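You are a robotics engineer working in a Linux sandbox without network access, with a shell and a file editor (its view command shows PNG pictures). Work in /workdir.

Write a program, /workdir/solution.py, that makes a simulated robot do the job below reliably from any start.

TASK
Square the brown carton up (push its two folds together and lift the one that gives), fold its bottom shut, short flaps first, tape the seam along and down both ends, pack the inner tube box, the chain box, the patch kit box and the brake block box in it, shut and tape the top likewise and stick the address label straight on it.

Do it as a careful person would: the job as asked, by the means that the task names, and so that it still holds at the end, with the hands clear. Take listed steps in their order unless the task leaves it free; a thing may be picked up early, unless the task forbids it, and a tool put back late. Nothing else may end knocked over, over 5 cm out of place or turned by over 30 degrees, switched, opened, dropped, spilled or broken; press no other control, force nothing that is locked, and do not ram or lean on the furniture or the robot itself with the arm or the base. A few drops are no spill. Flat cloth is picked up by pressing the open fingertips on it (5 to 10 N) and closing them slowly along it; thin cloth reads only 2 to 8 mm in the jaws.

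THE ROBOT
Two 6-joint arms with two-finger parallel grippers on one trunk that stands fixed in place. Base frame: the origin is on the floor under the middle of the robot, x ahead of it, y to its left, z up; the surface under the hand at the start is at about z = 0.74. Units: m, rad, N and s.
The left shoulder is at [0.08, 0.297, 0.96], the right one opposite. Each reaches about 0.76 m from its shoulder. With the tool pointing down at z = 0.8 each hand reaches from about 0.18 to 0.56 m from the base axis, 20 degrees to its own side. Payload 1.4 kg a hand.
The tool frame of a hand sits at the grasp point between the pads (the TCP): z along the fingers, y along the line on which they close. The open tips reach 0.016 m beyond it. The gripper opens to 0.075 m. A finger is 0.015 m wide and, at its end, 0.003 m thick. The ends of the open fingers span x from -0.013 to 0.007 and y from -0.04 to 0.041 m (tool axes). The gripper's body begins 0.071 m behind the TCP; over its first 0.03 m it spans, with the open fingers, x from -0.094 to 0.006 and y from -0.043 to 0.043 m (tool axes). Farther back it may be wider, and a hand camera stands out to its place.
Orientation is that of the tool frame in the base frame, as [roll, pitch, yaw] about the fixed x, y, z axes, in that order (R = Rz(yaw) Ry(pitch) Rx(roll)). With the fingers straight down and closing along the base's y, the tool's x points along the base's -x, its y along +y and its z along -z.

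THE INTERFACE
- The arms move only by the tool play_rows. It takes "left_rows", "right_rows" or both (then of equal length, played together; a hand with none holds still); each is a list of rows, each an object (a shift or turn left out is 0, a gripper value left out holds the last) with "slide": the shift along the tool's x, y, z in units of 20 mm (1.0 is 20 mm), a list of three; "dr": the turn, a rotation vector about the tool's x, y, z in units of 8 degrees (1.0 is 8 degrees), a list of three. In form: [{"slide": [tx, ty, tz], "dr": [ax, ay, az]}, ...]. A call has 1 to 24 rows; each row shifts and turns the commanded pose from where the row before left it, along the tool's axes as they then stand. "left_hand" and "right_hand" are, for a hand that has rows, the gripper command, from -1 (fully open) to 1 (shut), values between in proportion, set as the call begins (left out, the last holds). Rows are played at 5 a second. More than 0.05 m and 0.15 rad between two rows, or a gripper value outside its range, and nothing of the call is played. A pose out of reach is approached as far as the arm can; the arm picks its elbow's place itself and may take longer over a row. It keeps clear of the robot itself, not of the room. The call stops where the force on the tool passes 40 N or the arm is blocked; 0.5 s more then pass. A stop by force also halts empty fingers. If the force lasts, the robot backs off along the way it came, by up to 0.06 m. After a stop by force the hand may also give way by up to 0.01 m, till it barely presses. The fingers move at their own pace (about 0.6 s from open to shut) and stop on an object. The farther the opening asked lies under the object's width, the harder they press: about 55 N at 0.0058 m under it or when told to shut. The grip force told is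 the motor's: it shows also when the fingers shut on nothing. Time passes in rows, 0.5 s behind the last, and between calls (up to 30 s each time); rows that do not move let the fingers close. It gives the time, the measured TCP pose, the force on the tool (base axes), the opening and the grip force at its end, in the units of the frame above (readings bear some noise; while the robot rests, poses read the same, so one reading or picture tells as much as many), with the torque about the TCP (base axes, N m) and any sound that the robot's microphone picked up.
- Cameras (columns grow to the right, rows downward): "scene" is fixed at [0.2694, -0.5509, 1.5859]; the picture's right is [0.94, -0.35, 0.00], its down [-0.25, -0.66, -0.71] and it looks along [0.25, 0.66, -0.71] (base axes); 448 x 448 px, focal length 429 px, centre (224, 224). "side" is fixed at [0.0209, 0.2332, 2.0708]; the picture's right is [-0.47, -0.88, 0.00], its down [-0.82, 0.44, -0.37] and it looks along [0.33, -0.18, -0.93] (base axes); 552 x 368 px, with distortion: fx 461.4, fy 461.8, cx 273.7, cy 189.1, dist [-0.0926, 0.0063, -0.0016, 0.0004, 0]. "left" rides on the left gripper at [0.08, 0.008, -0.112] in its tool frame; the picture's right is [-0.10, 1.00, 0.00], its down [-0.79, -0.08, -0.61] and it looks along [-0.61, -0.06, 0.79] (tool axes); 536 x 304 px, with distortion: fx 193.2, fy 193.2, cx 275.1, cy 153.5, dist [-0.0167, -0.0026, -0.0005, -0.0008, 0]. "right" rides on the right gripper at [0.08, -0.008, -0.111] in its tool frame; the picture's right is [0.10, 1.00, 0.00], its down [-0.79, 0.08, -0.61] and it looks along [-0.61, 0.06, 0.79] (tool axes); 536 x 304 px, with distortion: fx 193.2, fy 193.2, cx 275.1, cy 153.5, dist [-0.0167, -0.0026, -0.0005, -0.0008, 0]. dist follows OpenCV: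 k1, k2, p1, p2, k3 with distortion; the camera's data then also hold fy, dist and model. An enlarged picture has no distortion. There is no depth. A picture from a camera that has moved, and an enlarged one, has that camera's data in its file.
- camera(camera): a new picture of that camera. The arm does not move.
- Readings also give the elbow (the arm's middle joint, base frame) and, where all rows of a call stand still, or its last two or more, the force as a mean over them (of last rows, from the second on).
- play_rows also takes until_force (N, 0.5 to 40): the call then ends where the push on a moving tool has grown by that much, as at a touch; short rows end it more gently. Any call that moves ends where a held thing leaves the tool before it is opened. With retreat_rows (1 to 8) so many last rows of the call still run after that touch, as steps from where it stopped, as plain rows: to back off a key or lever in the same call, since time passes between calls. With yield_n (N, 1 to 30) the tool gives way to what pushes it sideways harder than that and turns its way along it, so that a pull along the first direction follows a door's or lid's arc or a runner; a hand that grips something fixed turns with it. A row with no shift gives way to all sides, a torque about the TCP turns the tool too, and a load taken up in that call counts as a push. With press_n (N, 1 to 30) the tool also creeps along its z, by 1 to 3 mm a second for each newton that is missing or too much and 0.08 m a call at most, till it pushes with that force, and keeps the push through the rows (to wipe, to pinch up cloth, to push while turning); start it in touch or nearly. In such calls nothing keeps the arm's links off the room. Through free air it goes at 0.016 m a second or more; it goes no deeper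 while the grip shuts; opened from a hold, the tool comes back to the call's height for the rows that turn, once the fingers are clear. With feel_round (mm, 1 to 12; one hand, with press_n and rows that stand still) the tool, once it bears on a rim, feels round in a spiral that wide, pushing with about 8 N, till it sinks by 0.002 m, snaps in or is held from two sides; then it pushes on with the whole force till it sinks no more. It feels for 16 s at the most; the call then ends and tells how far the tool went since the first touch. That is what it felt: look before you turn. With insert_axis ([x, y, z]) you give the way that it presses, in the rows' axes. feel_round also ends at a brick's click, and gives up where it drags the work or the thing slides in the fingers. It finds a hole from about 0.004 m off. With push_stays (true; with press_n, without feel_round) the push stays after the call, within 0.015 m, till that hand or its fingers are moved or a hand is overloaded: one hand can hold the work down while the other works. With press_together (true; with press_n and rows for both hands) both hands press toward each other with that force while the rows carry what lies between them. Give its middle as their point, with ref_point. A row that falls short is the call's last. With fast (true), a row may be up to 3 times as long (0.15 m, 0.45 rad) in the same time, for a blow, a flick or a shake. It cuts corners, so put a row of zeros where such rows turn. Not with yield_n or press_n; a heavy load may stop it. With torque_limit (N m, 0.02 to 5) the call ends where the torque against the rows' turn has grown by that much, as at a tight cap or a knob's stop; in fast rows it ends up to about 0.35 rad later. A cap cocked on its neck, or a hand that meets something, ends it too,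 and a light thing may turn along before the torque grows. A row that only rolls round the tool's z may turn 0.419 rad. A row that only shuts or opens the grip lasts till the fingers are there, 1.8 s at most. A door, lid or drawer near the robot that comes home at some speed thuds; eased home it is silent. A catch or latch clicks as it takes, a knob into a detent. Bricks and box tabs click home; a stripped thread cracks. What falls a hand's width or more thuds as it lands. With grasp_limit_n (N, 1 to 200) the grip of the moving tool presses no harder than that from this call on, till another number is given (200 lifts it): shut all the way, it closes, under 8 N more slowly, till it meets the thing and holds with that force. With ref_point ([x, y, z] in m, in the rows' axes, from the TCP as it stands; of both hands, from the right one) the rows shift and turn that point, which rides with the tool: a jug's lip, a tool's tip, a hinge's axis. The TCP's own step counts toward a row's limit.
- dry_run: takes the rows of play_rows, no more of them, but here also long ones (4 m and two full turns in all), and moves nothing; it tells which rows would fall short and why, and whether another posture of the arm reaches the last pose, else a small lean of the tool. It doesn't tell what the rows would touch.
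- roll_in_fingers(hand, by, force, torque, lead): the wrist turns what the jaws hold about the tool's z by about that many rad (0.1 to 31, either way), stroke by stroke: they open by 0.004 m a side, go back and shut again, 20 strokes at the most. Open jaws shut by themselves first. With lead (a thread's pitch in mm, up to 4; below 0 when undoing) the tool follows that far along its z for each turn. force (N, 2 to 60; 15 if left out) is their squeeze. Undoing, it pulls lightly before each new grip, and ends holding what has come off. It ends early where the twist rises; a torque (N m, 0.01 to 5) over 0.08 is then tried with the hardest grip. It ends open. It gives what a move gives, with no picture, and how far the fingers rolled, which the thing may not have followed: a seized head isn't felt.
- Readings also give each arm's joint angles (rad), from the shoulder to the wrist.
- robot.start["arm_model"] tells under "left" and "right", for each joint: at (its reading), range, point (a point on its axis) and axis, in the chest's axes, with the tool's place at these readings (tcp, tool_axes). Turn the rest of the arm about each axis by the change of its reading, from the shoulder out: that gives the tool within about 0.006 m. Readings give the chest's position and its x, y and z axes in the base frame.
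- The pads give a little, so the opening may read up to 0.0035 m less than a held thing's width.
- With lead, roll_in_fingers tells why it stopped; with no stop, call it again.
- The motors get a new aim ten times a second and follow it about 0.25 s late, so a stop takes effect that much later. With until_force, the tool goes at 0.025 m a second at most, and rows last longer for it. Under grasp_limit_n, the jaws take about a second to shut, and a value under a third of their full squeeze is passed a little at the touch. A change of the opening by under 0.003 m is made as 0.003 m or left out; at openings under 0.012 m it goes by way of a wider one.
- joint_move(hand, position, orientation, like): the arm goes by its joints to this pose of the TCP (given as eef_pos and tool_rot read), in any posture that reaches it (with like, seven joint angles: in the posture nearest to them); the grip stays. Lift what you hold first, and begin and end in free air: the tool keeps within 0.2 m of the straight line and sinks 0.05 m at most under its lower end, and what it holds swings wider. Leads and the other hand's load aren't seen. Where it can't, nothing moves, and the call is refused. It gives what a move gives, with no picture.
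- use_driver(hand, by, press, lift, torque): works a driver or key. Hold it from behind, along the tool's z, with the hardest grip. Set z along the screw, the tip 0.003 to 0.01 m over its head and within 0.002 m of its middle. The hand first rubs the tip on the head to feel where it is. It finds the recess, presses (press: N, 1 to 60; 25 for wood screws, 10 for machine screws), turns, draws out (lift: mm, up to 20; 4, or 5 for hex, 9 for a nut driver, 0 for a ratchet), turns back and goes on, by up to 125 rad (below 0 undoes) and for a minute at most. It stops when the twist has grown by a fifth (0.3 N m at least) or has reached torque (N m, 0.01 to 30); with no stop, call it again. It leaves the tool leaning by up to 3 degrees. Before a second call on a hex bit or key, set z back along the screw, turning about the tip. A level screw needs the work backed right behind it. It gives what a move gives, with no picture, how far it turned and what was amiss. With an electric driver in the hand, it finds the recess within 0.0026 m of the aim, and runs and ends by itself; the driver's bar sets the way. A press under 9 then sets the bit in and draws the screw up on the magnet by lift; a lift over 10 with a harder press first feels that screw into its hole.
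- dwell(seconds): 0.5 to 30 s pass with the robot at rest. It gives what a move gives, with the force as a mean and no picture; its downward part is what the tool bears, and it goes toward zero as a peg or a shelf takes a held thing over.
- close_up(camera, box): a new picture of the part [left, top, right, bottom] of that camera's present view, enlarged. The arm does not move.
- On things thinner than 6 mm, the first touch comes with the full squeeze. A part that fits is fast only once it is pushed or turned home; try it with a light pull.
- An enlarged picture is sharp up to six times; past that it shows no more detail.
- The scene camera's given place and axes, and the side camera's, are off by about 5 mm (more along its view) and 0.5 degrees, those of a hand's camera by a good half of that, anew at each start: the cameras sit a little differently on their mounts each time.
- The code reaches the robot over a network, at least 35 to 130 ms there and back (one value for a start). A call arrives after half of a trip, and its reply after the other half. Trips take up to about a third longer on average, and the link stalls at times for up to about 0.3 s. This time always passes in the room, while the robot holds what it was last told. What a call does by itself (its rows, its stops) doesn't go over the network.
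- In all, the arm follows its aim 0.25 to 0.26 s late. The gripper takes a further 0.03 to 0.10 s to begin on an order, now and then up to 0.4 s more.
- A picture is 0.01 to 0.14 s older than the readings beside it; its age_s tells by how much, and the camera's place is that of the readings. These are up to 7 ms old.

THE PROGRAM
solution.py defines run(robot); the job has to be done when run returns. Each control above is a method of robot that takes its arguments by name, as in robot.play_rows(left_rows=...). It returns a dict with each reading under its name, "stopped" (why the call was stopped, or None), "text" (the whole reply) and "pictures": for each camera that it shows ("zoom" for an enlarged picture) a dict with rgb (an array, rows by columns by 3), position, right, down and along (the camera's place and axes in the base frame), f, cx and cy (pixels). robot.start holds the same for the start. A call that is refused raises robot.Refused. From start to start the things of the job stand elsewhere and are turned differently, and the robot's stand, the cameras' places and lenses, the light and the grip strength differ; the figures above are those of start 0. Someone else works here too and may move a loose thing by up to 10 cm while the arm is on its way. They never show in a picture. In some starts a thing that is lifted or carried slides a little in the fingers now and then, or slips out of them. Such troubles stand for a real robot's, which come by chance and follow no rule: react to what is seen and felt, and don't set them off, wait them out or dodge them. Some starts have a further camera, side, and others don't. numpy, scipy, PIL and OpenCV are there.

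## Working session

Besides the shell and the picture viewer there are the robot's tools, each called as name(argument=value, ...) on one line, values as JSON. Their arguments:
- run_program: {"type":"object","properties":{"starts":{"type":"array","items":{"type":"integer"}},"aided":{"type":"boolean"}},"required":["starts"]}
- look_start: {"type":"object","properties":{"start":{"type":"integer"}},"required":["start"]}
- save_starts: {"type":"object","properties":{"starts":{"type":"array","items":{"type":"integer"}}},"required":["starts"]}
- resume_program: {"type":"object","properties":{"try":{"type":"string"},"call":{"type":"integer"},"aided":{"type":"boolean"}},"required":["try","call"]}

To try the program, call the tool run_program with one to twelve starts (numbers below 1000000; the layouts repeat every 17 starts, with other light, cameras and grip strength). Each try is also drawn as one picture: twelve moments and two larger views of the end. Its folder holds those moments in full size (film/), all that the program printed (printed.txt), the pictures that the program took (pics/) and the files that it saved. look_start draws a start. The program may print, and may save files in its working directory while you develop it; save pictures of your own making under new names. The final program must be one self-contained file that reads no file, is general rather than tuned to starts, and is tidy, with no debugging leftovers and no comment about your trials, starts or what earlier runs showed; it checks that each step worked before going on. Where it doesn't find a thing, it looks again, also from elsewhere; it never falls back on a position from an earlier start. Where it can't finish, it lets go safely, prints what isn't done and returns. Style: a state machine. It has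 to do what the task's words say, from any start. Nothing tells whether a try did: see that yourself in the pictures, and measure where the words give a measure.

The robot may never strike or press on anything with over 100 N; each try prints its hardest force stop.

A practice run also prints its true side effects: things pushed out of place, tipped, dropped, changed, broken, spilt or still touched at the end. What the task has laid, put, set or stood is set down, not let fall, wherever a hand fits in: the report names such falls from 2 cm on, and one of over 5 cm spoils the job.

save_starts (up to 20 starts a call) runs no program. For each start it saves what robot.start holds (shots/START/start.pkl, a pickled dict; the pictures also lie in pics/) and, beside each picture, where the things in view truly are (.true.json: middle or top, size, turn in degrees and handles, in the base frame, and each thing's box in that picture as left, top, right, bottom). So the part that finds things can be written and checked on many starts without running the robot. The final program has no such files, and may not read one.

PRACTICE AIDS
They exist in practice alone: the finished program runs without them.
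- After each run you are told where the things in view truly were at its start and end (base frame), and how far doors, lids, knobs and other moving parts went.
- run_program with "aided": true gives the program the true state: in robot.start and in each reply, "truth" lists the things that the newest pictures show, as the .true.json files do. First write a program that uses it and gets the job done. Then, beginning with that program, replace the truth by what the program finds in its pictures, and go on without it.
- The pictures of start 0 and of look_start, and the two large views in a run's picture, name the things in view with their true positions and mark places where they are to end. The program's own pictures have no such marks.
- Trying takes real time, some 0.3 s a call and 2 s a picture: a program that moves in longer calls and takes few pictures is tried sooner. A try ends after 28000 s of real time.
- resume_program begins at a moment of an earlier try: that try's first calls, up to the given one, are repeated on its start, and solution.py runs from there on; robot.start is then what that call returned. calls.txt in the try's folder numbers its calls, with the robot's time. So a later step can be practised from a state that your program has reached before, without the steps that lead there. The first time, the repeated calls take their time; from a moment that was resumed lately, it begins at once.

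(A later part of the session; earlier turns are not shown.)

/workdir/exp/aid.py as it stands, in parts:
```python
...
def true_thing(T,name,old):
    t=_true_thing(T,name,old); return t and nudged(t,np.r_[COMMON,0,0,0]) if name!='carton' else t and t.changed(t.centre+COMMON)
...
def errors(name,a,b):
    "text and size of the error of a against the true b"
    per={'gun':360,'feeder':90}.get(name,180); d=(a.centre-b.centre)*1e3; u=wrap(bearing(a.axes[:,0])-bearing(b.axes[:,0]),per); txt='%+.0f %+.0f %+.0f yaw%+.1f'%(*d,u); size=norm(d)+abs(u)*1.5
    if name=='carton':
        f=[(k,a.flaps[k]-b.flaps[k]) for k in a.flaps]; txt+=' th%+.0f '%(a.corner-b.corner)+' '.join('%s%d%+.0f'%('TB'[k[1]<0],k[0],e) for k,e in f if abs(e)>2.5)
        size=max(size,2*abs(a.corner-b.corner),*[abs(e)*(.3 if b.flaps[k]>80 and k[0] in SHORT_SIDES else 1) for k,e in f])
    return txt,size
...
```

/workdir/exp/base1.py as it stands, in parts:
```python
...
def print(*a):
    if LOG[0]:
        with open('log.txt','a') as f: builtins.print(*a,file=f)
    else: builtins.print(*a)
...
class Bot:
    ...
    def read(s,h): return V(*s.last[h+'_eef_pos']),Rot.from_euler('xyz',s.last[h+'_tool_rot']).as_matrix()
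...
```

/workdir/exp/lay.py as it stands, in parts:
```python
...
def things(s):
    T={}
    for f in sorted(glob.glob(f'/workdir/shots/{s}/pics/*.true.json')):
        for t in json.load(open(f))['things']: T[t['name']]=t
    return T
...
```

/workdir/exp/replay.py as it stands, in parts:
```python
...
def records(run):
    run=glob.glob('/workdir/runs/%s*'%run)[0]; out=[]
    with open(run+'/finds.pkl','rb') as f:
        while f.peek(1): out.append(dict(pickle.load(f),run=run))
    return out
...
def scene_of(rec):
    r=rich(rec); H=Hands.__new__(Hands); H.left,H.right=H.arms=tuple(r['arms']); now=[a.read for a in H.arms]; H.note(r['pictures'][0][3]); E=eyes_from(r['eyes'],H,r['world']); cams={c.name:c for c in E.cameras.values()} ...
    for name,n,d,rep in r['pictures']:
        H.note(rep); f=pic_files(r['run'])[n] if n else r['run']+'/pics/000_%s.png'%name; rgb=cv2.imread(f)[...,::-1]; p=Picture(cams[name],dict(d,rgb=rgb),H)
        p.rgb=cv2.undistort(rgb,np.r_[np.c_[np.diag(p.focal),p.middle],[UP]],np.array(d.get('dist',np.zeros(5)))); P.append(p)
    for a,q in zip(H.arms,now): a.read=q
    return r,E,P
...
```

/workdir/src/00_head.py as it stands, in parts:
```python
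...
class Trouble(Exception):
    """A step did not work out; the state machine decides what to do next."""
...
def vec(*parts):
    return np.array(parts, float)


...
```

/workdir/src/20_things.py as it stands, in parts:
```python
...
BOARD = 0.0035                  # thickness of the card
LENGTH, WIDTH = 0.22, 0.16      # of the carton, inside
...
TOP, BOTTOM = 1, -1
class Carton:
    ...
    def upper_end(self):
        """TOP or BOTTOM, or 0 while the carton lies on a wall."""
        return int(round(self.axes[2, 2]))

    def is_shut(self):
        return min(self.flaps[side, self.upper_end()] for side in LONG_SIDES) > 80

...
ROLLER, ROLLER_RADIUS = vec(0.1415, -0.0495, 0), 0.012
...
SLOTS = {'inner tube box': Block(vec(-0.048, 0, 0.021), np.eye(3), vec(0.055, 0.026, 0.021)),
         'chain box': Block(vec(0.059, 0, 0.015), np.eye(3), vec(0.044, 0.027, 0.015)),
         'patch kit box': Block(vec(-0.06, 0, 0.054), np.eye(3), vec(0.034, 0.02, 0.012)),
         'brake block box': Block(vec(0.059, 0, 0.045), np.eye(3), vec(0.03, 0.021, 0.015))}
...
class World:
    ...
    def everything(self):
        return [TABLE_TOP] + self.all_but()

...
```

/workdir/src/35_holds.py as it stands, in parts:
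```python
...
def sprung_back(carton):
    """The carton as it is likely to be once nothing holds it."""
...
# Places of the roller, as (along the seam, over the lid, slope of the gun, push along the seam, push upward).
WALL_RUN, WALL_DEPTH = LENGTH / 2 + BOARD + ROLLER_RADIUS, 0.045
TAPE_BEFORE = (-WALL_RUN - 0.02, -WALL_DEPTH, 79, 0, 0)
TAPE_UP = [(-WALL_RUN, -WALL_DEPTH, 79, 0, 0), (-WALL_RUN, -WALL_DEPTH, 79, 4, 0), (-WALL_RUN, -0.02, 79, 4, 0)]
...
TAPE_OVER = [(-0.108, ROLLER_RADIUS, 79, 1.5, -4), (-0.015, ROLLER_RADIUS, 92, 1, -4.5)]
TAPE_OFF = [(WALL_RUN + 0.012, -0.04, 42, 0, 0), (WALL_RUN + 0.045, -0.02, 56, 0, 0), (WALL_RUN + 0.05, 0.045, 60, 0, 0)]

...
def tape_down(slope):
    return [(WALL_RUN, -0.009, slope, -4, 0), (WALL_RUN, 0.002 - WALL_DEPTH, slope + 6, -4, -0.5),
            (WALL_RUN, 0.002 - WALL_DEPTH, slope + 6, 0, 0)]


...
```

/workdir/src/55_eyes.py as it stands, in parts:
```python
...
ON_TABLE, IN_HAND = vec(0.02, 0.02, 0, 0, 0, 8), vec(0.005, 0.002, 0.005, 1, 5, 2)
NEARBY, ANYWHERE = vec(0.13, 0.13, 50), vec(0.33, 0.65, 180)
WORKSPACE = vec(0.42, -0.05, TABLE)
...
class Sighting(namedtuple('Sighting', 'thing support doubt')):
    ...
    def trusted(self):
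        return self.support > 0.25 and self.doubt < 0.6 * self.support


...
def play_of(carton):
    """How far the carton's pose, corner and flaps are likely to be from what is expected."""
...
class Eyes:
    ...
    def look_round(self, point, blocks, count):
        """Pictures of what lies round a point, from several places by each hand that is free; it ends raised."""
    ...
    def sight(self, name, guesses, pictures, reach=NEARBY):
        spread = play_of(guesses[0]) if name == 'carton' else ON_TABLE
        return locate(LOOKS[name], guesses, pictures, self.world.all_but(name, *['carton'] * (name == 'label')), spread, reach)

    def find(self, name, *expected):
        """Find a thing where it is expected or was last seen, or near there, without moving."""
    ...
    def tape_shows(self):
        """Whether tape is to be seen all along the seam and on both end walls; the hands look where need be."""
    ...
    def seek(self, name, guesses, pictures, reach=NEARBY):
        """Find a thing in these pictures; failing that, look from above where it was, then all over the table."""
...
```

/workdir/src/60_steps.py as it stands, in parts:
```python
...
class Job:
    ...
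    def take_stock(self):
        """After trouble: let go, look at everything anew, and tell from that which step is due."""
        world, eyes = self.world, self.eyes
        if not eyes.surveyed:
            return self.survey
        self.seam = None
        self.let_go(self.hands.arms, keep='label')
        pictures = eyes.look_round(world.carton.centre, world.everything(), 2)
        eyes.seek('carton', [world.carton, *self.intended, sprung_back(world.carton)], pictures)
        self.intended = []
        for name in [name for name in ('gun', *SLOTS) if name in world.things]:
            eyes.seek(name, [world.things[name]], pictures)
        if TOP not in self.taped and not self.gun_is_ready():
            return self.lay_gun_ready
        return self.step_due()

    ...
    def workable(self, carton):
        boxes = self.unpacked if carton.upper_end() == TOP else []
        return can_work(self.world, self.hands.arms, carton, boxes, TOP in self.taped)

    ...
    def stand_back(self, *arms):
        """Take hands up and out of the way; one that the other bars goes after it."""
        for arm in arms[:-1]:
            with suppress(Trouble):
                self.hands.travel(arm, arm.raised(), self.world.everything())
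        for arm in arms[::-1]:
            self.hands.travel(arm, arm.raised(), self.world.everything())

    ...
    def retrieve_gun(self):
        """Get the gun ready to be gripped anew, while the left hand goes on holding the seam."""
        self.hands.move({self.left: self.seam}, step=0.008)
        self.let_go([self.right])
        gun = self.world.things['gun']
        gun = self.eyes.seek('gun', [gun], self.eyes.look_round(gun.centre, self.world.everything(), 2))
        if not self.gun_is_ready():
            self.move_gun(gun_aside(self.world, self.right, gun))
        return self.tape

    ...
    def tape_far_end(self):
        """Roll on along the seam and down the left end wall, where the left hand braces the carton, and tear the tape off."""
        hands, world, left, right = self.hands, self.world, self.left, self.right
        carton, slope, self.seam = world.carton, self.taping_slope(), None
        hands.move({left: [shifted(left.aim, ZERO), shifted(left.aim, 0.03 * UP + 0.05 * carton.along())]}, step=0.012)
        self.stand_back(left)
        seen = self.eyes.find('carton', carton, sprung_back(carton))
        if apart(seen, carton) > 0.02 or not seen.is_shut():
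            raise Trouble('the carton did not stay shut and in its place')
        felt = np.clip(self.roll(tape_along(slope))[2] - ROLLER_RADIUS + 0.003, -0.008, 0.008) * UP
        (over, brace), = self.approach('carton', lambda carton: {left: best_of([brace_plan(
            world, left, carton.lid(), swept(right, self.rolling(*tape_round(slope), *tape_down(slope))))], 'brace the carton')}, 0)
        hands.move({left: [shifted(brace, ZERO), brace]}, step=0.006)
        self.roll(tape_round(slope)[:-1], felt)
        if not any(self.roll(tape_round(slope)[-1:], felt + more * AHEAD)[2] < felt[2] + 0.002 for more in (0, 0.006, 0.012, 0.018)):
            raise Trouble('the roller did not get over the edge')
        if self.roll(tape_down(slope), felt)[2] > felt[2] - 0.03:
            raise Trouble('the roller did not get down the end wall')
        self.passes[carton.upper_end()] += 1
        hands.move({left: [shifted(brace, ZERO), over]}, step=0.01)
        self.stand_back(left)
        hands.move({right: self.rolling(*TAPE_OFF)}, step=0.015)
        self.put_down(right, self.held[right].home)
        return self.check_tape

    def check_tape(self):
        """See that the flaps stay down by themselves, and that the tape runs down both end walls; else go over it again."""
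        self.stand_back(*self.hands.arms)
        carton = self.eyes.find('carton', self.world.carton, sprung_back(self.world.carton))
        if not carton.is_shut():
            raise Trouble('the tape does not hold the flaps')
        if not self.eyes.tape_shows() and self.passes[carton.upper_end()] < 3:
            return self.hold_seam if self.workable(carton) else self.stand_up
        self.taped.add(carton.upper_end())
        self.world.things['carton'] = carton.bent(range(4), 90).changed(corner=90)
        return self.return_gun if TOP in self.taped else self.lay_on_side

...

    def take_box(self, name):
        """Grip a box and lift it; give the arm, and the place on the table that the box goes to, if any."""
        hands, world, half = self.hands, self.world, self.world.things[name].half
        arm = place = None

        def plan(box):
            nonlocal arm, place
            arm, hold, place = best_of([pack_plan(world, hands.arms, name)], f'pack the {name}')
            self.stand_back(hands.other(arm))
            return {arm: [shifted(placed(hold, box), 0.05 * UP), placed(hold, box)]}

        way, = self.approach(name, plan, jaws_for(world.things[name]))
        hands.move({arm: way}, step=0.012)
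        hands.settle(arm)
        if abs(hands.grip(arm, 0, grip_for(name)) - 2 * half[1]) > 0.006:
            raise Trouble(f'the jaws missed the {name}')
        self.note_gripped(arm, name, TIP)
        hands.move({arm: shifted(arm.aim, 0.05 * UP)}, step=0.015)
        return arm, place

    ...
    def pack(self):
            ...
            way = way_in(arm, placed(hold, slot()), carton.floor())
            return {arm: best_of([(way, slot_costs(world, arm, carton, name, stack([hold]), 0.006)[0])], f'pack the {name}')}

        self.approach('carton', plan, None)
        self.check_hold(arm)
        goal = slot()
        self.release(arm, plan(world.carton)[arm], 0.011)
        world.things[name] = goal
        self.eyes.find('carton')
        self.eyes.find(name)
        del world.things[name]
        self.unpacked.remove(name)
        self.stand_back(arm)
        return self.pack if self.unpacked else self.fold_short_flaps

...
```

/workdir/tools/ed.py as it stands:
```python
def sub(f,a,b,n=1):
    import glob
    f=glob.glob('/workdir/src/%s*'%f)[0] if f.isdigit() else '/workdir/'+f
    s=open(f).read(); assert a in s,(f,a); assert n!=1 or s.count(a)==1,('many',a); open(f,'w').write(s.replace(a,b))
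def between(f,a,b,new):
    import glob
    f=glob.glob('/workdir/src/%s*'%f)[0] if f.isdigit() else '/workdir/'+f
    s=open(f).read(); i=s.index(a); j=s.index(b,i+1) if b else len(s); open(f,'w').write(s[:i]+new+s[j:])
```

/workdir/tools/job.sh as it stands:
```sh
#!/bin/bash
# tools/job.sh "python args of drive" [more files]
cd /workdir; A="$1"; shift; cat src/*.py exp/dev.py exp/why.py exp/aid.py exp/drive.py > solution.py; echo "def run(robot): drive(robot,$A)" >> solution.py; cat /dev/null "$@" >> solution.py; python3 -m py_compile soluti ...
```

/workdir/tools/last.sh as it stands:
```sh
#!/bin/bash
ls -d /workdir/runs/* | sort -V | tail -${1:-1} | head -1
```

```bash
cd /workdir; cat src/20_things.py; sed -n '/^def way_in/,$p' src/35_holds.py
```

```text
# ---------------------------------------------------------------- the things on the table

Block = namedtuple('Block', 'centre axes half margin', defaults=(0.0,))

BOARD = 0.0035                  # thickness of the card
LENGTH, WIDTH = 0.22, 0.16      # of the carton, inside
FLAP = 0.0795
SHORT_SIDES, LONG_SIDES = (0, 2), (1, 3)
TOP, BOTTOM = 1, -1


class Carton:
    """Four walls hinged into a tube, with a flap at both ends of each.

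    Its x axis runs along the long walls and its z axis from bottom to top. The sides are
    numbered round z from the short wall at +x. The corner angle is 0 when flat, 90 when square.
    """

    def __init__(self, centre, axes, corner, flaps=None):
        self.centre, self.axes, self.corner = centre, axes, corner
        self.flaps = dict(flaps or {(side, end): 0.0 for side in range(4) for end in (TOP, BOTTOM)})

    def changed(self, centre=None, axes=None, corner=None, flaps=()):
        return Carton(self.centre if centre is None else centre, self.axes if axes is None else axes,
                      self.corner if corner is None else corner, {**self.flaps, **dict(flaps)})

    def wall(self, side):
        """A wall as a block whose x axis points outward and whose z axis points to the top."""
        slant = heading(180 - self.corner)
        if side in SHORT_SIDES:
            middle, out, half = LENGTH / 2 * AHEAD, np.cross(slant, UP), vec(BOARD / 2, WIDTH / 2, 0.047)
        else:
            middle, out, half = WIDTH / 2 * slant, LEFT, vec(BOARD / 2, LENGTH / 2, 0.0507)
        sign = 1 if side < 2 else -1
        return Block(self.centre + sign * self.axes @ (middle + BOARD / 2 * out),
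                     self.axes @ axes_from(UP, sign * out), half)

    def hinge(self, side, end):
        wall = self.wall(side)
        return wall.centre + end * wall.half[2] * wall.axes[:, 2]

    def flap(self, side, end, angle=None):
        """A flap as a block whose x axis points out of its outer face and whose z axis to its free edge."""
        wall = self.wall(side)
        axes = axes_from(end * wall.axes[:, 2], wall.axes[:, 0])
        axes = axes @ turn(LEFT, -(self.flaps[side, end] if angle is None else angle))
        return Block(self.hinge(side, end) + FLAP / 2 * axes[:, 2], axes,
                     vec(BOARD / 2, wall.half[1] - 0.002, FLAP / 2))

    def blocks(self):
        return [self.wall(side) for side in range(4)] + [self.flap(*key) for key in self.flaps]

    def corners(self):
        return np.vstack([corners_of(block) for block in self.blocks()])

    def resting(self, gap=0.0):
        """The same carton with its lowest point this far over the table."""
        return self.changed(self.centre + (TABLE + gap - self.corners()[:, 2].min()) * UP)

    def at(self, place, course):
        """The same carton slid to a place on the table and turned so that it runs along this bearing."""
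        return self.changed(vec(*place[:2], self.centre[2]), turn(UP, course - self.course()) @ self.axes)

    def tipped(self, angle):
        return self.changed(axes=turn(self.along(), angle) @ self.axes).resting()

    def toward(self, goal, part):
        return self.at(self.centre + (goal.centre - self.centre) * part,
                       self.course() + wrap(goal.course() - self.course()) * part)

    def bent(self, sides, angle):
        """The same carton with these of its upper flaps at another angle."""
        return self.changed(flaps={(side, self.upper_end()): angle for side in sides})

    def squared(self):
        """The standing carton once its short flaps have pushed it square; both pairs of walls give alike."""
        return self.changed(axes=self.axes @ turn(UP, (90 - self.corner) / 2), corner=90) if self.upper_end() else self

    def course(self):
        return bearing(self.along()) % 360

    def left_side(self):
        """The short side that is nearer to the left arm."""
        return 0 if self.axes[:, 0] @ heading(110) > 0 else 2

    def side_of(self, arm):
        """The short side that is nearer to an arm."""
        return self.left_side() if arm.side > 0 else 2 - self.left_side()

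    def along(self):
        """The direction of the long walls, toward the left arm."""
        return unit(self.axes[:, 0] * vec(1, 1, 0)) * (1 - self.left_side())

    def upper_end(self):
        """TOP or BOTTOM, or 0 while the carton lies on a wall."""
        return int(round(self.axes[2, 2]))

    def is_shut(self):
        return min(self.flaps[side, self.upper_end()] for side in LONG_SIDES) > 80

    def lid(self):
        """The outer face of the upper end once that is shut, with x along the seam."""
        return Block(self.centre + (0.0507 + BOARD / 2) * UP, axes_from(UP, self.along()),
                     vec(LENGTH / 2 + BOARD, WIDTH / 2 + BOARD, 0))

    def floor(self):
        """The inside of the shut bottom of the upright carton, with x along the seam."""
        return Block(vec(*self.centre[:2], TABLE + 2 * BOARD), self.lid().axes, vec(LENGTH / 2, WIDTH / 2, 0))


def corners_of(block):
    return block.centre + (np.stack(grid(*[(-1, 1)] * 3), -1) * block.half) @ block.axes.T


def moved(thing, old, new):
    """A block that has gone along with something as that went from its old pose to its new one."""
    change = new.axes @ old.axes.T
    return thing._replace(centre=new.centre + change @ (thing.centre - old.centre), axes=change @ thing.axes)


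def apart(a, b):
    """About how far the edges of a thing lie apart in two of its poses."""
    return norm(a.centre - b.centre) + 0.1 * norm(rotation_vector(a.axes.T @ b.axes))


# The tape gun's frame: x from the handle toward the roller, z along the roller.
GUN_HALF = vec(0.1535, 0.0625, 0.029)
GUN_WEIGHT = 2.2
ROLL, ROLL_RADIUS = vec(0.037, 0.01, 0), 0.053
ROLLER, ROLLER_RADIUS = vec(0.1415, -0.0495, 0), 0.012
HANDLE, HANDLE_HALF = vec(-0.088, -0.017, 0), vec(0.064, 0.011, 0.014)
GUN_SPHERES = np.array([[*(ROLL + 0.028 * heading(angle)), 0.027] for angle in range(0, 360, 60)]
                       + [[-0.135, -0.017, 0, 0.02], [-0.1, -0.017, 0, 0.02], [0.11, -0.03, 0, 0.024]])

# The boxes, as they are to lie in the frame of the carton's floor: two stacks of two.
SLOTS = {'inner tube box': Block(vec(-0.048, 0, 0.021), np.eye(3), vec(0.055, 0.026, 0.021)),
         'chain box': Block(vec(0.059, 0, 0.015), np.eye(3), vec(0.044, 0.027, 0.015)),
         'patch kit box': Block(vec(-0.06, 0, 0.054), np.eye(3), vec(0.034, 0.02, 0.012)),
         'brake block box': Block(vec(0.059, 0, 0.045), np.eye(3), vec(0.03, 0.021, 0.015))}
BOX_WEIGHTS = dict(zip(SLOTS, (1.3, 2.5, 0.3, 0.5)))

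# The label's frame: x along its long side, from the end that stands out of the feeder.
LABEL_HALF, LABEL_HEIGHT = vec(0.057, 0.038, 0.0002), TABLE + 0.075
LABEL_SPHERES = np.array([[x, y, z, 0.022] for x, z in ((-0.02, 0), (0.015, -0.04)) for y in (-0.02, 0.02)])
FEEDER_HALF, SIGN_HALF = vec(0.059, 0.06, 0.036), vec(0.002, 0.21, 0.16)

LEVEL = np.eye(3)
ORIGIN = Block(ZERO, LEVEL, ZERO)
TABLE_SIZE = vec(0.65, 1.2)
TABLE_TOP = Block(vec(0.7, 0, TABLE - 0.1), LEVEL, vec(0.7, 1, 0.1), 0.003)
TRUNK = [Block(vec(0.02, 0, 0.825), LEVEL, vec(0.137, 0.45, 0.027), 0.015),
         Block(vec(0.02, 0, 0.875), LEVEL, vec(0.1, 0.37, 0.03), 0.015),
         Block(vec(-0.05, 0, 1.2), LEVEL, vec(0.027, 0.027, 0.5), 0.02)]
# Where things may stand before anything has been looked at: on the table, at its back and at its ends.
UNSEEN = TRUNK + [TABLE_TOP._replace(margin=0.1), Block(vec(0.8, 0, TABLE), LEVEL, vec(0.22, 1, 0.23)),
                  Block(vec(0.7, 0.49, 1), LEVEL, vec(0.5, 0.1, 1)), Block(vec(0.7, -0.65, 1), LEVEL, vec(0.5, 0.1, 1))]


def gun_blocks(gun):
    parts = [Block(ROLL, turn(UP, angle), vec(0.05, 0.029, 0.029), 0.003) for angle in (0, 60, 120)]
    parts += [Block(vec(0.11, -0.028, 0), turn(UP, -30), vec(0.052, 0.018, 0.029), 0.003),
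              Block(HANDLE, LEVEL, HANDLE_HALF, 0.002)]
    return [moved(part, ORIGIN, gun) for part in parts]


def load_of(name, thing):
    """Spheres that fill a carried thing, its weight, and its point of balance."""
    if name == 'gun':
        return GUN_SPHERES, GUN_WEIGHT, ROLL
    if name == 'label':
        return LABEL_SPHERES, 0, ZERO
    return np.c_[corners_of(ORIGIN._replace(half=thing.half - 0.008)), np.full(8, 0.012)], BOX_WEIGHTS[name], ZERO


def blocks_of(name, thing):
    if name == 'carton':
        return thing.blocks()
    return gun_blocks(thing) if name == 'gun' else [thing._replace(margin=0.01 if name == 'sign' else 0.004)]


class World:
    """Where the things on the table were last seen, by name; what is held, packed or stuck on is left out."""

    def __init__(self):
        self.things = {}
        self.walls = []
        self.table_edge = None

    @property
    def carton(self):
        return self.things['carton']

    def all_but(self, *names):
        """The obstacles on and round the table, without these things."""
        return TRUNK + self.walls + [block for name, thing in self.things.items() if name not in names
                                     for block in blocks_of(name, thing)]

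    def clutter(self):
        return self.all_but('carton')

    def around(self):
        return [TABLE_TOP] + self.clutter()

    def everything(self):
        return [TABLE_TOP] + self.all_but()

    def has_room_for(self, carton, gap=0.012):
        """Whether the carton would stand firmly on the table and clear of everything else."""
        lattice = np.stack(grid((0,), np.linspace(-1, 1, 9), np.linspace(-1, 1, 4)), -1)
        points = np.vstack([block.centre + (lattice * block.half) @ block.axes.T for block in carton.blocks()])
        return points[:, 0].min() > self.table_edge - 0.02 and clearance(points, 0, self.clutter()) > gap


def way_in(arm, laid, floor):
    """Aims that bring a held box from over the standing flaps down to where it is laid."""
    def at_height(height):
        return shifted(laid, (TABLE + height - laid.point[..., 2:]) * UP)

    return [shifted(at_height(0.225), 0.05 * arm.side * floor.axes[:, 0]), at_height(0.15), shifted(laid, 0.015 * UP), laid]


def slot_costs(world, arm, carton, name, holds=None, brush=0.0):
    """For each hold on a box, the cost of laying it in its place, if the hand may brush the carton by so much."""
    holds, names, arm = holds or box_holds(SLOTS[name].half), list(SLOTS), copy(arm)
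    arm.unload()
    about = turn(UP, 180 * (holds.axes[:, 0, 0] * arm.side < 0))
    laid = placed(Aim(SLOTS[name].centre + dot(about, holds.point[:, None]), about @ holds.axes, TIP), carton.floor())
    blocks = world.all_but('carton', *names) + [block._replace(margin=-brush) for block in carton.blocks()]
    blocks += [moved(SLOTS[k], ORIGIN, carton.floor()) for k in names[:names.index(name)]]
    return 2 * np.max([posture_costs(arm, Stage(aims, blocks), 2 * SLOTS[name].half[1] + 0.008)[1]
                       for aims in way_in(arm, laid, carton.floor())], 0)


def packer_of(arms, name):
    """Between the standing flaps a hand fits only when it leans, so each hand packs the far half of the carton."""
    return arms[int(SLOTS[name].centre[0] > 0)]


def pack_plan(world, arms, name):
    """The arm and the hold to take a box with; and a better place on the table, if it cannot go straight in."""
    box, packer, blocks = world.things[name], packer_of(arms, name), [TABLE_TOP] + world.all_but(name)
    inside, here = slot_costs(world, packer, world.carton, name), {arm: hold_costs(arm, box, blocks) for arm in arms}
    options = [(packer, None, here[packer] + inside)]
    for x, y, course in zip(*grid(np.arange(0.24, 0.5, 0.04), np.arange(0.08, 0.34, 0.04), range(0, 180, 30))):
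        pose = box._replace(centre=vec(x, y, box.centre[2]), axes=turn(UP, course))
        if options[0][2].min() > 10 and x > world.table_edge + 0.06 and clearance(corners_of(pose), 0, blocks[1:]) > 0.02:
            after = 6 + np.min(hold_costs(packer, pose, blocks) + inside)
            options += [(arm, way_round, after + here[arm] + hold_costs(arm, way_round, blocks))
                        for arm in arms if after + here[arm].min() < min(option[2].min() for option in options)
                        for way_round in (pose, pose._replace(axes=turn(UP, course + 180)))]
    arm, place, costs = min(options, key=lambda option: option[2].min())
    return (arm, pick(box_holds(box.half), costs.argmin()), place), costs.min()


def fetch_plan(world, arm, name):
    """A way to draw a box over the table with the fingertips, to where the jaws can take it; and that place."""
    box, blocks, options = world.things[name], world.all_but(name), []
    for distance, direction in zip(*grid((0.04, 0.07, 0.1, 0.14), range(0, 360, 20))):
        way = distance * heading(direction)
        goal = box._replace(centre=box.centre + way)
        gap = clearance(np.vstack([corners_of(box) + way * part for part in (0.4, 0.7, 1)]), 0, blocks)
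        if goal.centre[0] > world.table_edge + 0.07:
            cost = hold_costs(arm, goal, blocks + [TABLE_TOP]).min() / 2 + 30 * norm(goal.centre - arm.base)
            options.append((goal, cost + 1000 * max(0.01 - gap, 0)))

    def rate(goal):
        way, cost = drag_plan(arm, box.centre + box.half[2] * UP, box, goal, blocks, 3.5)
        return (way, goal), cost

    return search(options, rate, 1)


def free_place(world, arm, name, hold, home):
    """A free place on the table for a held thing, as near to where it came from as can be."""
    places = [home._replace(centre=home.centre + vec(x, y, 0)) for x, y in zip(*grid(*[np.arange(-0.12, 0.13, 0.04)] * 2))]
    return best_of([(place, 50 * apart(place, home) + UNFIT * (place.centre[0] < min(home.centre[0], world.table_edge + 0.07))
                     + way_cost(arm, [placed(hold, place), shifted(placed(hold, place), 0.07 * UP)], world.all_but()))
                    for place in places], f'put the {name} down')


# Places of the fingertips that hold the label, as (along the label, over it, how far the fingers point down).
LABEL_DOWN = [(0.027, 0.08, 25), (0.027, 0.055, 25), (0.012, 0.035, 28), (0.004, 0.018, 30), (0.002, 0.006, 33)]
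LABEL_AWAY = [(0.002, 0.01, 33), (-0.033, 0.02, 33), (-0.1, 0.06, 33)]


def label_hold(slant):
    """A hold on the label's free end, in its own frame, with the fingers at a slant to its length."""
    return Aim(np.multiply.outer(-0.037 - 0.0002 * np.abs(slant), AHEAD), axes_from(heading(slant), -LEFT), TIP)


def label_aim(label, hold, along, height, pitch):
    point = hold.point + np.multiply.outer(along, AHEAD) + np.multiply.outer(height, UP)
    return placed(Aim(point, turn(LEFT, pitch) @ hold.axes, TIP), label)


def label_place(carton):
    """The label in the middle of the nearer flap, with its long side along the seam."""
    return moved(Block(WIDTH / 4 * LEFT, turn(UP, 180), LABEL_HALF), ORIGIN, carton.lid())


def dab_plan(world, arm, label, along, others=None):
    """Shut fingertips that come down on a part of the label, press it and lift off."""
    point = label.centre + along * label.axes[:, 0]
    return choose(arm, [Stage(touch_aims(point + above * UP, -UP, STEEP, force), world.around(), 2 * (1 + STEEP[:, 2, 2]), others)
                        for above, force in ((0.03, 0), (0, 0), (0, 6), (0, 0), (0.03, 0))], 0, rigid=True)


def laying_plan(world, arms, carton, hold):
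    """The way on which the left hand lays the label, with room for the right one to hold it down."""
    (left, right), label = map(copy, arms), label_place(carton)
    left.unload()
    way = [label_aim(label, hold, *place) for place in LABEL_DOWN + LABEL_AWAY]
    blocks = world.around() + [block._replace(margin=-0.005) for block in carton.bent(range(4), 90).blocks()]
    return way, way_cost(left, way, blocks, 0) + dab_plan(world, right, label, 0.035, swept(left, way[4:5], 0))[1]


def peeling_plan(world, arms, carton):
    """A hold with which the label can also be laid, and the way that takes it off the feeder."""
    label, options = world.things['label'], []
    blocks = [TABLE_TOP, world.things['feeder']._replace(margin=-0.008)] + world.all_but('label', 'feeder', 'carton')
    pitch, rise = grid((10, 15, 20, 25, 30, 35), (27, 50, 75))
    for slant in range(-30, 31, 10):
        places = (-0.035, 0), (0, 0), (-0.11 * np.cos(rise * DEG), 0.11 * np.sin(rise * DEG))
        way, cost = choose(arms[0], [Stage(label_aim(label, label_hold(slant), *place, pitch), blocks + carton.blocks(),
                                           np.abs(pitch - 25) / 20 + rise / 100) for place in places], 0.02, rigid=True)
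        options.append(((label_hold(slant), way), cost + abs(slant - 10) / 20))
    return search(options, lambda option: (option, laying_plan(world, arms, carton, option[0])[1]), 3)


def can_work(world, arms, carton, boxes, shut):
    """Whether the work that is left to do on the standing carton can be done where it stands."""
    (left, right), carton = arms, carton.squared().bent(range(4), 0)
    steps = [lambda name=name: slot_costs(world, packer_of(arms, name), carton, name).min() for name in boxes]
    if shut and 'label' in world.things:
        steps += [lambda: peeling_plan(world, arms, carton.bent(range(4), 90))[1]]
    if not shut:
        steps += [lambda: taping_plan(world, left, right, carton.lid(), TAPING_HOLDS)[1],
                  lambda: min(shutting_cost(world, left, right, carton, first) for first in LONG_SIDES)]
    return all(step() < UNFIT for step in steps)
```

```bash
cd /workdir/tools; python3 - <<'EOF'
from ed import *
sub('60',"""        seen = self.eyes.find('carton', carton, sprung_back(carton))
""","""        seen = self.eyes.find('carton')
""")
sub('60',"""        carton = self.eyes.find('carton', self.world.carton, sprung_back(self.world.carton))
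        if not carton.is_shut():
            raise Trouble('the tape does not hold the flaps')
        if not self.eyes.tape_shows() and self.passes[carton.upper_end()] < 3:
            return self.hold_seam if self.workable(carton) else self.stand_up
        self.taped.add(carton.upper_end())
        self.world.things['carton'] =""","""        carton = eyes.find('carton')
        if not (carton.is_shut() and eyes.tape_shows()):
            carton = eyes.seek('carton', [carton, sprung_back(carton)], eyes.look_round(carton.centre, world.everything(), 2))
            if not carton.is_shut():
                raise Trouble('the tape does not hold the flaps')
            if self.passes[carton.upper_end()] < 3:
                return self.hold_seam if self.workable(carton) else self.stand_up
        self.taped.add(carton.upper_end())
        world.things['carton'] =""")
sub('60','''else go over it again."""
        self.stand_back(''','''else go over it again."""
        world, eyes = self.world, self.eyes
        self.stand_back(''')
sub('35',"WALL_RUN, WALL_DEPTH = LENGTH / 2 + BOARD + ROLLER_RADIUS, 0.045","WALL_RUN, WALL_DEPTH = LENGTH / 2 + BOARD + ROLLER_RADIUS, 0.045\nFAR_DEPTH = 0.06    # the tape ends up to two centimetres behind the roller")
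sub('35',"""(WALL_RUN, 0.002 - WALL_DEPTH, slope + 6, -4, -0.5),
            (WALL_RUN, 0.002 - WALL_DEPTH, slope + 6, 0, 0)]""","""(WALL_RUN, -FAR_DEPTH, slope + 6, -4, -0.5), (WALL_RUN, -FAR_DEPTH, slope + 6, 0, 0)]""")
sub('35',"TAPE_OFF = [(WALL_RUN + 0.012, -0.04, 42, 0, 0)","TAPE_OFF = [(WALL_RUN + 0.012, -0.05, 42, 0, 0)")
sub('60',"""            eyes.seek(name, [world.things[name]], pictures)
""","""            if world.carton.holds(eyes.seek(name, [world.things[name]], pictures)) and name in SLOTS:
                self.note_packed(name)
""")
sub('60',"""        del world.things[name]
        self.unpacked.remove(name)
        self.stand_back(arm)
""","""        self.note_packed(name)
        self.stand_back(arm)
""")
sub('60',"""        self.eyes.find('carton')
        self.eyes.find(name)
        self.note_packed""","""        if not self.eyes.find('carton').holds(self.eyes.find(name)):
            raise Trouble(f'the {name} is not in the carton')
        self.note_packed""")
sub('60',"""    def take_box(self, name):""","""    def note_packed(self, name):
        del self.world.things[name]
        self.unpacked.remove(name)

    def take_box(self, name):""")
sub('20',"""vec(LENGTH / 2, WIDTH / 2, 0))

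""","""vec(LENGTH / 2, WIDTH / 2, 0))

    def holds(self, box):
        floor = self.floor()
        return self.upper_end() == TOP and np.all(np.abs((box.centre - floor.centre) @ floor.axes)[:2] < floor.half[:2])

""")
sub('55',"NEARBY, ANYWHERE = vec(0.13, 0.13, 50)","NEARBY, ANYWHERE = vec(0.13, 0.13, 50)")
sub('55',"""        spread = play_of(guesses[0]) if name == 'carton' else ON_TABLE
""","""        spread, reach = (play_of(guesses[0]), reach) if name == 'carton' else (ON_TABLE, reach * vec(1, 1, 3.6))
""")
EOF
cd ..; grep -n "sight(" src/*.py | cut -c1-170; cat /tmp/t8.py | head -30
```

```text
src/55_eyes.py:194:        things['sign'] = self.sight('sign', [sign], pictures, vec(0.07, 0.2, 20)).thing
src/55_eyes.py:196:            things[name] = self.sight(name, [Block(WORKSPACE + half[2] * UP, LEVEL, half)], pictures, ANYWHERE).thing
src/55_eyes.py:240:    def sight(self, name, guesses, pictures, reach=NEARBY):
src/55_eyes.py:247:        sighting = self.sight(name, guesses, self.glance(guesses[0].centre, 0.28 if name in ('carton', 'gun') else 0.17))
src/55_eyes.py:295:        sighting = self.sight(name, guesses, pictures, reach)
src/55_eyes.py:299:                sighting = self.sight(name, [nudged(guess, np.r_[(point - guess.centre)[:2], np.zeros(4)]) for guess in guesses],
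src/60_steps.py:651:        if self.eyes.sight('label', [home], self.eyes.glance(home.centre, 0.12), ZERO).trusted():
exec(open('/workdir/exp/replay.py').read().replace("exec(''.join(open(f).read()","exec(''.join(open(f).read().replace('return np.max(gains, 0).min() > 0.12','return np.round(gains,2)')",1))
A=[]
for run in sys.argv[1:]:
  for rec in records(run):
    if rec.get('who')=='check_tape':
        r,E,P=scene_of(rec); c=E.world.things['carton']=E.sight('carton',r['guesses'],P).thing; E.glance=lambda *a:P; print(run,r['n'],*E.tape_shows())
        A+=[crop(p,p.rgb[...,::-1].copy(),c.lid().centre,.17,200)[0] for p in (P+P[:1]*2)[:3]]
show(A,6)
```

```bash
cd /workdir/tools; python3 - <<'EOF'
from ed import *
sub('55',"""        spread, reach = (play_of(guesses[0]), reach) if name == 'carton' else (ON_TABLE, reach * vec(1, 1, 3.6))
""","""        spread = play_of(guesses[0]) if name == 'carton' else ON_TABLE
""")
sub('55',"NEARBY, ANYWHERE = vec(0.13, 0.13, 50), ","NEARBY, TUMBLED, ANYWHERE = vec(0.13, 0.13, 50), vec(0.13, 0.13, 180), ")
sub('60',"eyes.seek(name, [world.things[name]], pictures))","eyes.seek(name, [world.things[name]], pictures, TUMBLED))")
sub('60',"self.eyes.look_round(gun.centre, self.world.everything(), 2))","self.eyes.look_round(gun.centre, self.world.everything(), 2), TUMBLED)")
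EOF
cd ..; cat > /tmp/t11.py <<'EOF'
exec(open('/workdir/exp/replay.py').read())
for run in sys.argv[1:]:
  for rec in records(run):
    if rec['kind']!='sight' or rec['who']!='take_stock': continue
    r,E,P=scene_of(rec); g=r['guesses']; n=r['name']
    if n=='carton': g=g[:-1]+[sprung_back(g[0])]
    s=E.sight(n,g,P,NEARBY if n=='carton' else TUMBLED); t=true_thing(r['truth'],n,g[0]); txt,size=errors(n,s.thing,t) if t else ('',0)
    if size>12 or not s.trusted(): print(run,r['n'],n,'%.2f/%.2f'%s[1:],txt)
EOF
export OMP_NUM_THREADS=1; python3 /tmp/t11.py 094_start101 094_start100 & python3 /tmp/t11.py 094_start103; wait
```

```text
094_start101 399 patch kit box 0.00/0.00 -15 -86 +0 yaw+64.8
094_start101 399 brake block box 0.00/0.00 -0 -3 +0 yaw-1.2
094_start100 231 carton 19.58/0.15 +3 +12 -2 yaw-1.8 th+2 
094_start100 231 chain box 3.27/0.32 -16 -13 +0 yaw+1.6
094_start103 189 carton 20.07/0.41 +2 -2 -1 yaw-0.6 th+1 B0-12 B3+3
094_start103 303 chain box 2.93/0.30 +1 +6 +0 yaw+4.1
094_start103 457 patch kit box 0.00/0.00 -45 -139 +0 yaw+13.8
094_start103 457 brake block box 0.16/0.12 +5 -5 +0 yaw+1.3
094_start103 588 carton 14.57/0.50 +7 +11 -1 yaw-2.7 th-1 B0+3 B1-3 B2+11
```

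```bash
cd /workdir; tools/job.sh "'/workdir/runs/094_start100/state74.pkl',until='fold_short_flaps',troubles=1,hybrid=True"
```

```text
(no output)
```

resume_program(try="094_start100", call=74, aided=true)

```text
start 100: the program ran to its end; ended at 312 s after 77 calls; force stops 0; side effects: none; picture: runs/100_start100/film.png
truly, at the start (base frame, m): brown carton middle [0.5, -0.09, 0.742], turned -90.0 degrees; inner tube box middle [0.452, 0.116, 0.761], turned 168.0 degrees; brown carton inside top [0.455, -0.09, 0.823], turned -90.0 degrees; chain box middle [0.586, 0.09, 0.755], turned 106.0 degrees; patch kit box middle [0.56, 0.218, 0.752], turned -93.0 degrees; brake block box middle [0.494, 0.295, 0.755], turned 16.0 degrees; address label middle [0.675, 0.14, 0.815], turned -90.0 degrees; brown carton left bottom flap middle [0.413, -0.06, 0.748], turned to 0.0 degrees (shut 90.0, open 0.0); brown carton front bottom flap middle [0.409, -0.09, 0.742], turned to 0.0 degrees (shut 90.0, open 0.0); brown carton back bottom flap middle [0.409, -0.25, 0.751], turned to 0.0 degrees (shut 90.0, open 0.0); brown carton left wall middle [0.5, -0.06, 0.748], turned to 2.0 degrees (shut 90.0, open 0.0); brown carton right bottom flap middle [0.413, -0.28, 0.745], turned to -0.0 degrees (shut 90.0, open 0.0); brown carton back wall middle [0.5, -0.25, 0.751], turned to 178.0 degrees (shut 90.0, open 0.0); brown carton right wall middle [0.5, -0.28, 0.745], turned to 2.0 degrees (shut 90.0, open 0.0); brown carton left top flap middle [0.587, -0.06, 0.748], turned to 0.0 degrees (shut 90.0, open 0.0); brown carton front top flap middle [0.591, -0.09, 0.742], turned to 0.0 degrees (shut 90.0, open 0.0)
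truly, at the end (base frame, m): brown carton middle [0.447, -0.131, 0.742], turned -92.0 degrees; inner tube box middle [0.452, 0.116, 0.761], turned 168.0 degrees; brown carton inside top [0.403, -0.13, 0.823], turned -92.0 degrees; chain box middle [0.586, 0.09, 0.755], turned 106.0 degrees; patch kit box middle [0.56, 0.218, 0.752], turned -93.0 degrees; brake block box middle [0.494, 0.295, 0.755], turned 16.0 degrees; address label middle [0.675, 0.14, 0.815], turned -90.0 degrees; brown carton back bottom flap middle [0.352, -0.266, 0.827], turned to 0.0 degrees (shut 90.0, open 0.0); brown carton back wall middle [0.443, -0.269, 0.827], turned to 149.3 degrees (shut 90.0, open 0.0); brown carton right bottom flap middle [0.355, -0.309, 0.783], turned to 0.0 degrees (shut 90.0, open 0.0); brown carton right wall middle [0.442, -0.311, 0.783], turned to 30.7 degrees (shut 90.0, open 0.0); brown carton back top flap middle [0.535, -0.272, 0.827], turned to 0.0 degrees (shut 90.0, open 0.0); door middle [-0.099, 0.472, 0.999], turned to 0.0 degrees (shut 0.0, open 100.0)
truly, parts that move: brown carton left bottom flap turns from 90 (shut) to 0 (open) degrees: 0 at the start, 0 to 0 on the way, 0 at the end; brown carton front bottom flap turns from 90 (shut) to 0 (open) degrees: 0 at the start, 0 to 0.1 on the way, 0.1 at the end; brown carton back bottom flap turns from 90 (shut) to 0 (open) degrees: 0 at the start, 0 to 0 on the way, 0 at the end; brown carton left wall turns from 90 (shut) to 0 (open) degrees: 2 at the start, 2 to 93.5 on the way, 30.7 at the end; brown carton right bottom flap turns from 90 (shut) to 0 (open) degrees: -0 at the start, -0 to -0 on the way, 0 at the end; brown carton back wall turns from 90 (shut) to 0 (open) degrees: 178 at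 the start, 86.5 to 178 on the way, 149.3 at the end; brown carton right wall turns from 90 (shut) to 0 (open) degrees: 2 at the start, 2 to 93.5 on the way, 30.7 at the end; brown carton left top flap turns from 90 (shut) to 0 (open) degrees: 0 at the start, 0 to 0 on the way, 0 at the end
square_up: no posture serves to reach the folds
square_up: no posture serves to reach the folds
```

```bash
cd /workdir; cut -c1-170 $(tools/last.sh)/log.txt; tools/job.sh "'/workdir/runs/094_start102/state143.pkl',state='take_stock',until='fold_long_flaps',troubles=1,hybrid=True"
```

```text
=== #74 open_up t=164 cpu=1 
#84 slide_flat carton 0.500 -0.170 0.746 u90 z0.00 th2  | off 1 slr 5.79/0.05 1s -9 +1 -0 yaw-0.4 th-0  <<<<9
#88 slide_flat carton 0.443 -0.228 0.746 u89 z-0.00 th2  | off 7 slr 6.19/0.03 1s -8 +2 -0 yaw-0.7 th+0  <<<<9
#96 squeeze_folds carton 0.443 -0.228 0.746 u89 z-0.00 th2  | off 1 slr 6.68/0.07 0s -9 +2 -0 yaw-0.6 th+0  <<<<10
   felt 22.6
#124 squeeze_folds carton 0.443 -0.210 0.766 u88 z-0.00 th16  | off 21 slr 6.15/0.15 5s -11 -2 +8 yaw-1.4 th-5  <<<<16
#130 squeeze_folds carton 0.445 -0.200 0.785 u88 z0.00 th31  | off 9 slr 6.65/0.09 1s -8 +0 +1 yaw-0.3 th+1  <<<<8
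=== #130 square_up t=251 cpu=20 
PRINT square_up: no posture serves to reach the folds
TROUBLE no posture serves to reach the folds #130 ['square_up:2098', 'approach:1890', 'plan:2090', '<genexpr>:2090', 'best_of:594']
cost left 66 of 4: 3:[0.45 0.12 0.76] sph27/49 -12mm; 3:[0.58 0.09 0.76] sph23/49 -2mm
cost left 67 of 4: 3:[0.45 0.12 0.76] sph25/49 -16mm
=== #130 take_stock t=251 cpu=20 
#151 take_stock carton 0.445 -0.200 0.785 u89 z-0.00 th31  | off 2 lslr 20.87/0.12 2s -7 +2 -1 yaw-0.6 th-0  <<<<8
#151 take_stock gun [ 0.472 -0.586  0.769] 27 | off 3 lslr 4.46/0.00 0s  
#151 take_stock inner tube box [0.447 0.12  0.761] -13 | off 1 lslr 2.95/0.00 0s -5 +4 +0 yaw-1.4 <<<<8
#151 take_stock chain box [0.579 0.092 0.755] -75 | off 4 lslr 3.54/0.24 1s -7 +2 +0 yaw-0.6 <<<<8
#151 take_stock patch kit box [0.555 0.221 0.752] -93 | off 3 lslr 1.76/0.28 1s -5 +3 +0 yaw-0.1 
#151 take_stock brake block box [0.489 0.3   0.755] 17 | off 5 lslr 0.92/0.37 1s -5 +5 +0 yaw+0.6 <<<<8
=== #151 square_up t=312 cpu=27 
PRINT square_up: no posture serves to reach the folds
TROUBLE no posture serves to reach the folds #151 ['square_up:2098', 'approach:1890', 'plan:2090', '<genexpr>:2090', 'best_of:594']
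cost left 67 of 4: 3:[0.45 0.12 0.76] sph27/49 -14mm; 3:[0.58 0.09 0.76] sph23/49 -3mm
cost left 68 of 4: 3:[0.45 0.12 0.76] sph25/49 -17mm
=== end #151
```

resume_program(try="094_start102", call=143, aided=true)

```text
start 102: the program ran to its end; ended at 426 s after 63 calls; force stops 0; side effects: spares carton left bottom is still touched; spares carton right bottom is still touched; picture: runs/101_start102/film.png
truly, at the start (base frame, m): brown carton middle [0.45, 0.01, 0.742], turned -90.0 degrees; inner tube box middle [0.333, 0.246, 0.761], turned 156.0 degrees; brown carton inside top [0.405, 0.01, 0.823], turned -90.0 degrees; chain box middle [0.392, 0.388, 0.755], turned 113.0 degrees; patch kit box middle [0.627, 0.092, 0.752], turned 46.0 degrees; brake block box middle [0.491, 0.398, 0.755], turned 154.0 degrees; address label middle [0.625, 0.24, 0.815], turned -90.0 degrees; red tape gun middle [0.498, -0.383, 0.769], turned 5.0 degrees; brown carton right bottom flap middle [0.362, -0.18, 0.745], turned to -0.0 degrees (shut 90.0, open 0.0); brown carton left bottom flap middle [0.363, 0.04, 0.748], turned to 0.0 degrees (shut 90.0, open 0.0); brown carton back bottom flap middle [0.359, -0.15, 0.751], turned to 0.0 degrees (shut 90.0, open 0.0); brown carton left wall middle [0.45, 0.04, 0.748], turned to 2.0 degrees (shut 90.0, open 0.0); brown carton front bottom flap middle [0.359, 0.01, 0.742], turned to 0.0 degrees (shut 90.0, open 0.0); brown carton back wall middle [0.45, -0.15, 0.751], turned to 178.0 degrees (shut 90.0, open 0.0); brown carton left top flap middle [0.537, 0.04, 0.748], turned to 0.0 degrees (shut 90.0, open 0.0); label feeder middle [0.651, 0.24, 0.777], turned -90.0 degrees
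truly, at the end (base frame, m): brown carton middle [0.333, -0.073, 0.871], turned -96.0 degrees; inner tube box middle [0.333, 0.246, 0.761], turned 156.0 degrees; brown carton inside top [0.414, -0.081, 0.916], turned -96.0 degrees; chain box middle [0.392, 0.388, 0.755], turned 113.0 degrees; patch kit box middle [0.627, 0.092, 0.752], turned 46.0 degrees; brake block box middle [0.491, 0.398, 0.755], turned 154.0 degrees; address label middle [0.625, 0.24, 0.815], turned -90.0 degrees; brown carton left bottom flap middle [0.42, -0.012, 0.91], turned to 101.9 degrees (shut 90.0, open 0.0); brown carton right bottom flap middle [0.408, -0.156, 0.91], turned to 102.2 degrees (shut 90.0, open 0.0); brown carton front bottom flap middle [0.333, -0.073, 0.963], turned to 0.2 degrees (shut 90.0, open 0.0); brown carton back bottom flap middle [0.496, -0.094, 0.963], turned to -0.4 degrees (shut 90.0, open 0.0); brown carton back wall middle [0.495, -0.094, 0.871], turned to 92.0 degrees (shut 90.0, open 0.0); brown carton left wall middle [0.425, 0.028, 0.871], turned to 88.0 degrees (shut 90.0, open 0.0); brown carton right wall middle [0.403, -0.195, 0.871], turned to 88.0 degrees (shut 90.0, open 0.0); brown carton front top flap middle [0.336, -0.073, 0.78], turned to 3.6 degrees (shut 90.0, open 0.0); brown carton back top flap middle [0.495, -0.094, 0.78], turned to -0.1 degrees (shut 90.0, open 0.0)
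truly, parts that move: brown carton right bottom flap turns from 90 (shut) to 0 (open) degrees: -0 at the start, -2.6 to 112.3 on the way, 102.2 at the end; brown carton left bottom flap turns from 90 (shut) to 0 (open) degrees: 0 at the start, 0 to 110.2 on the way, 101.9 at the end; brown carton back bottom flap turns from 90 (shut) to 0 (open) degrees: 0 at the start, -0.4 to 0 on the way, -0.4 at the end; brown carton left wall turns from 90 (shut) to 0 (open) degrees: 2 at the start, 2 to 135 on the way, 88 at the end; brown carton front bottom flap turns from 90 (shut) to 0 (open) degrees: 0 at the start, 0 to 0.2 on the way, 0.2 at the end; brown carton back wall turns from 90 (shut) to 0 (open) degrees: 178 at the start, 45 to 178 on the way, 92 at the end; brown carton left top flap turns from 90 (shut) to 0 (open) degrees: 0 at the start, 0 to 0 on the way, 0 at the end; brown carton front top flap turns from 90 (shut) to 0 (open) degrees: 0 at the start, 0 to 4.1 on the way, 3.6 at the end
```

```bash
cd /workdir; cut -c1-170 $(tools/last.sh)/log.txt
```

```text
=== #143 take_stock t=289 cpu=1 
#162 take_stock carton 0.414 -0.075 0.871 u116 z-1.00 th62  | off 5 lslr 17.86/0.62 6s -4 +3 +0 yaw-0.0 th-0 B2-3 
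#162 take_stock gun [ 0.413 -0.476  0.769] 42 | off 5 lslr 4.23/0.00 0s  
#162 take_stock inner tube box [0.328 0.249 0.761] -23 | off 4 lslr 1.96/0.01 0s -5 +3 +0 yaw+0.9 
#162 take_stock chain box [0.388 0.395 0.755] -68 | off 0 lslr 3.05/0.20 1s -4 +7 +0 yaw-1.1 <<<<9
#162 take_stock patch kit box [0.62  0.093 0.752] 47 | off 1 lslr 2.83/0.14 1s -7 +1 +0 yaw+0.5 <<<<8
#162 take_stock brake block box [0.486 0.401 0.755] -27 | off 4 lslr 3.22/0.09 1s -5 +3 +0 yaw-1.2 
=== #162 true_up t=339 cpu=12 
#171 true_up carton 0.413 -0.075 0.871 u116 z-1.00 th62  | off 3 sl 2.08/0.13 1s -3 +2 +0 yaw-1.0 th+0  
#180 true_up carton 0.417 -0.087 0.871 u86 z-1.00 th87  | off 14 slr 2.89/0.09 1s -5 +1 +0 yaw-0.1 th+0  
=== #180 fold_short_flaps t=376 cpu=20 
#190 fold_short_flaps carton 0.417 -0.087 0.871 u86 z-1.00 th87 T1=3 | off 0 slr 5.77/0.11 0s -4 +1 +0 yaw-0.1 th+1  
#196 fold_short_flaps carton 0.415 -0.083 0.871 u84 z-1.00 th89 B0=61 T1=5 B2=112 T3=4 | off 8 slr 5.95/0.09 1s -5 +2 +0 yaw-0.2 th+0 T1-4 T2+4 
#206 fold_short_flaps carton 0.414 -0.083 0.871 u84 z-1.00 th88 B0=102 T2=4 B2=102 T3=4 | off 4 slr 7.28/0.06 0s -5 +2 +0 yaw-0.3 th+1 T2-3 
=== end #206
```

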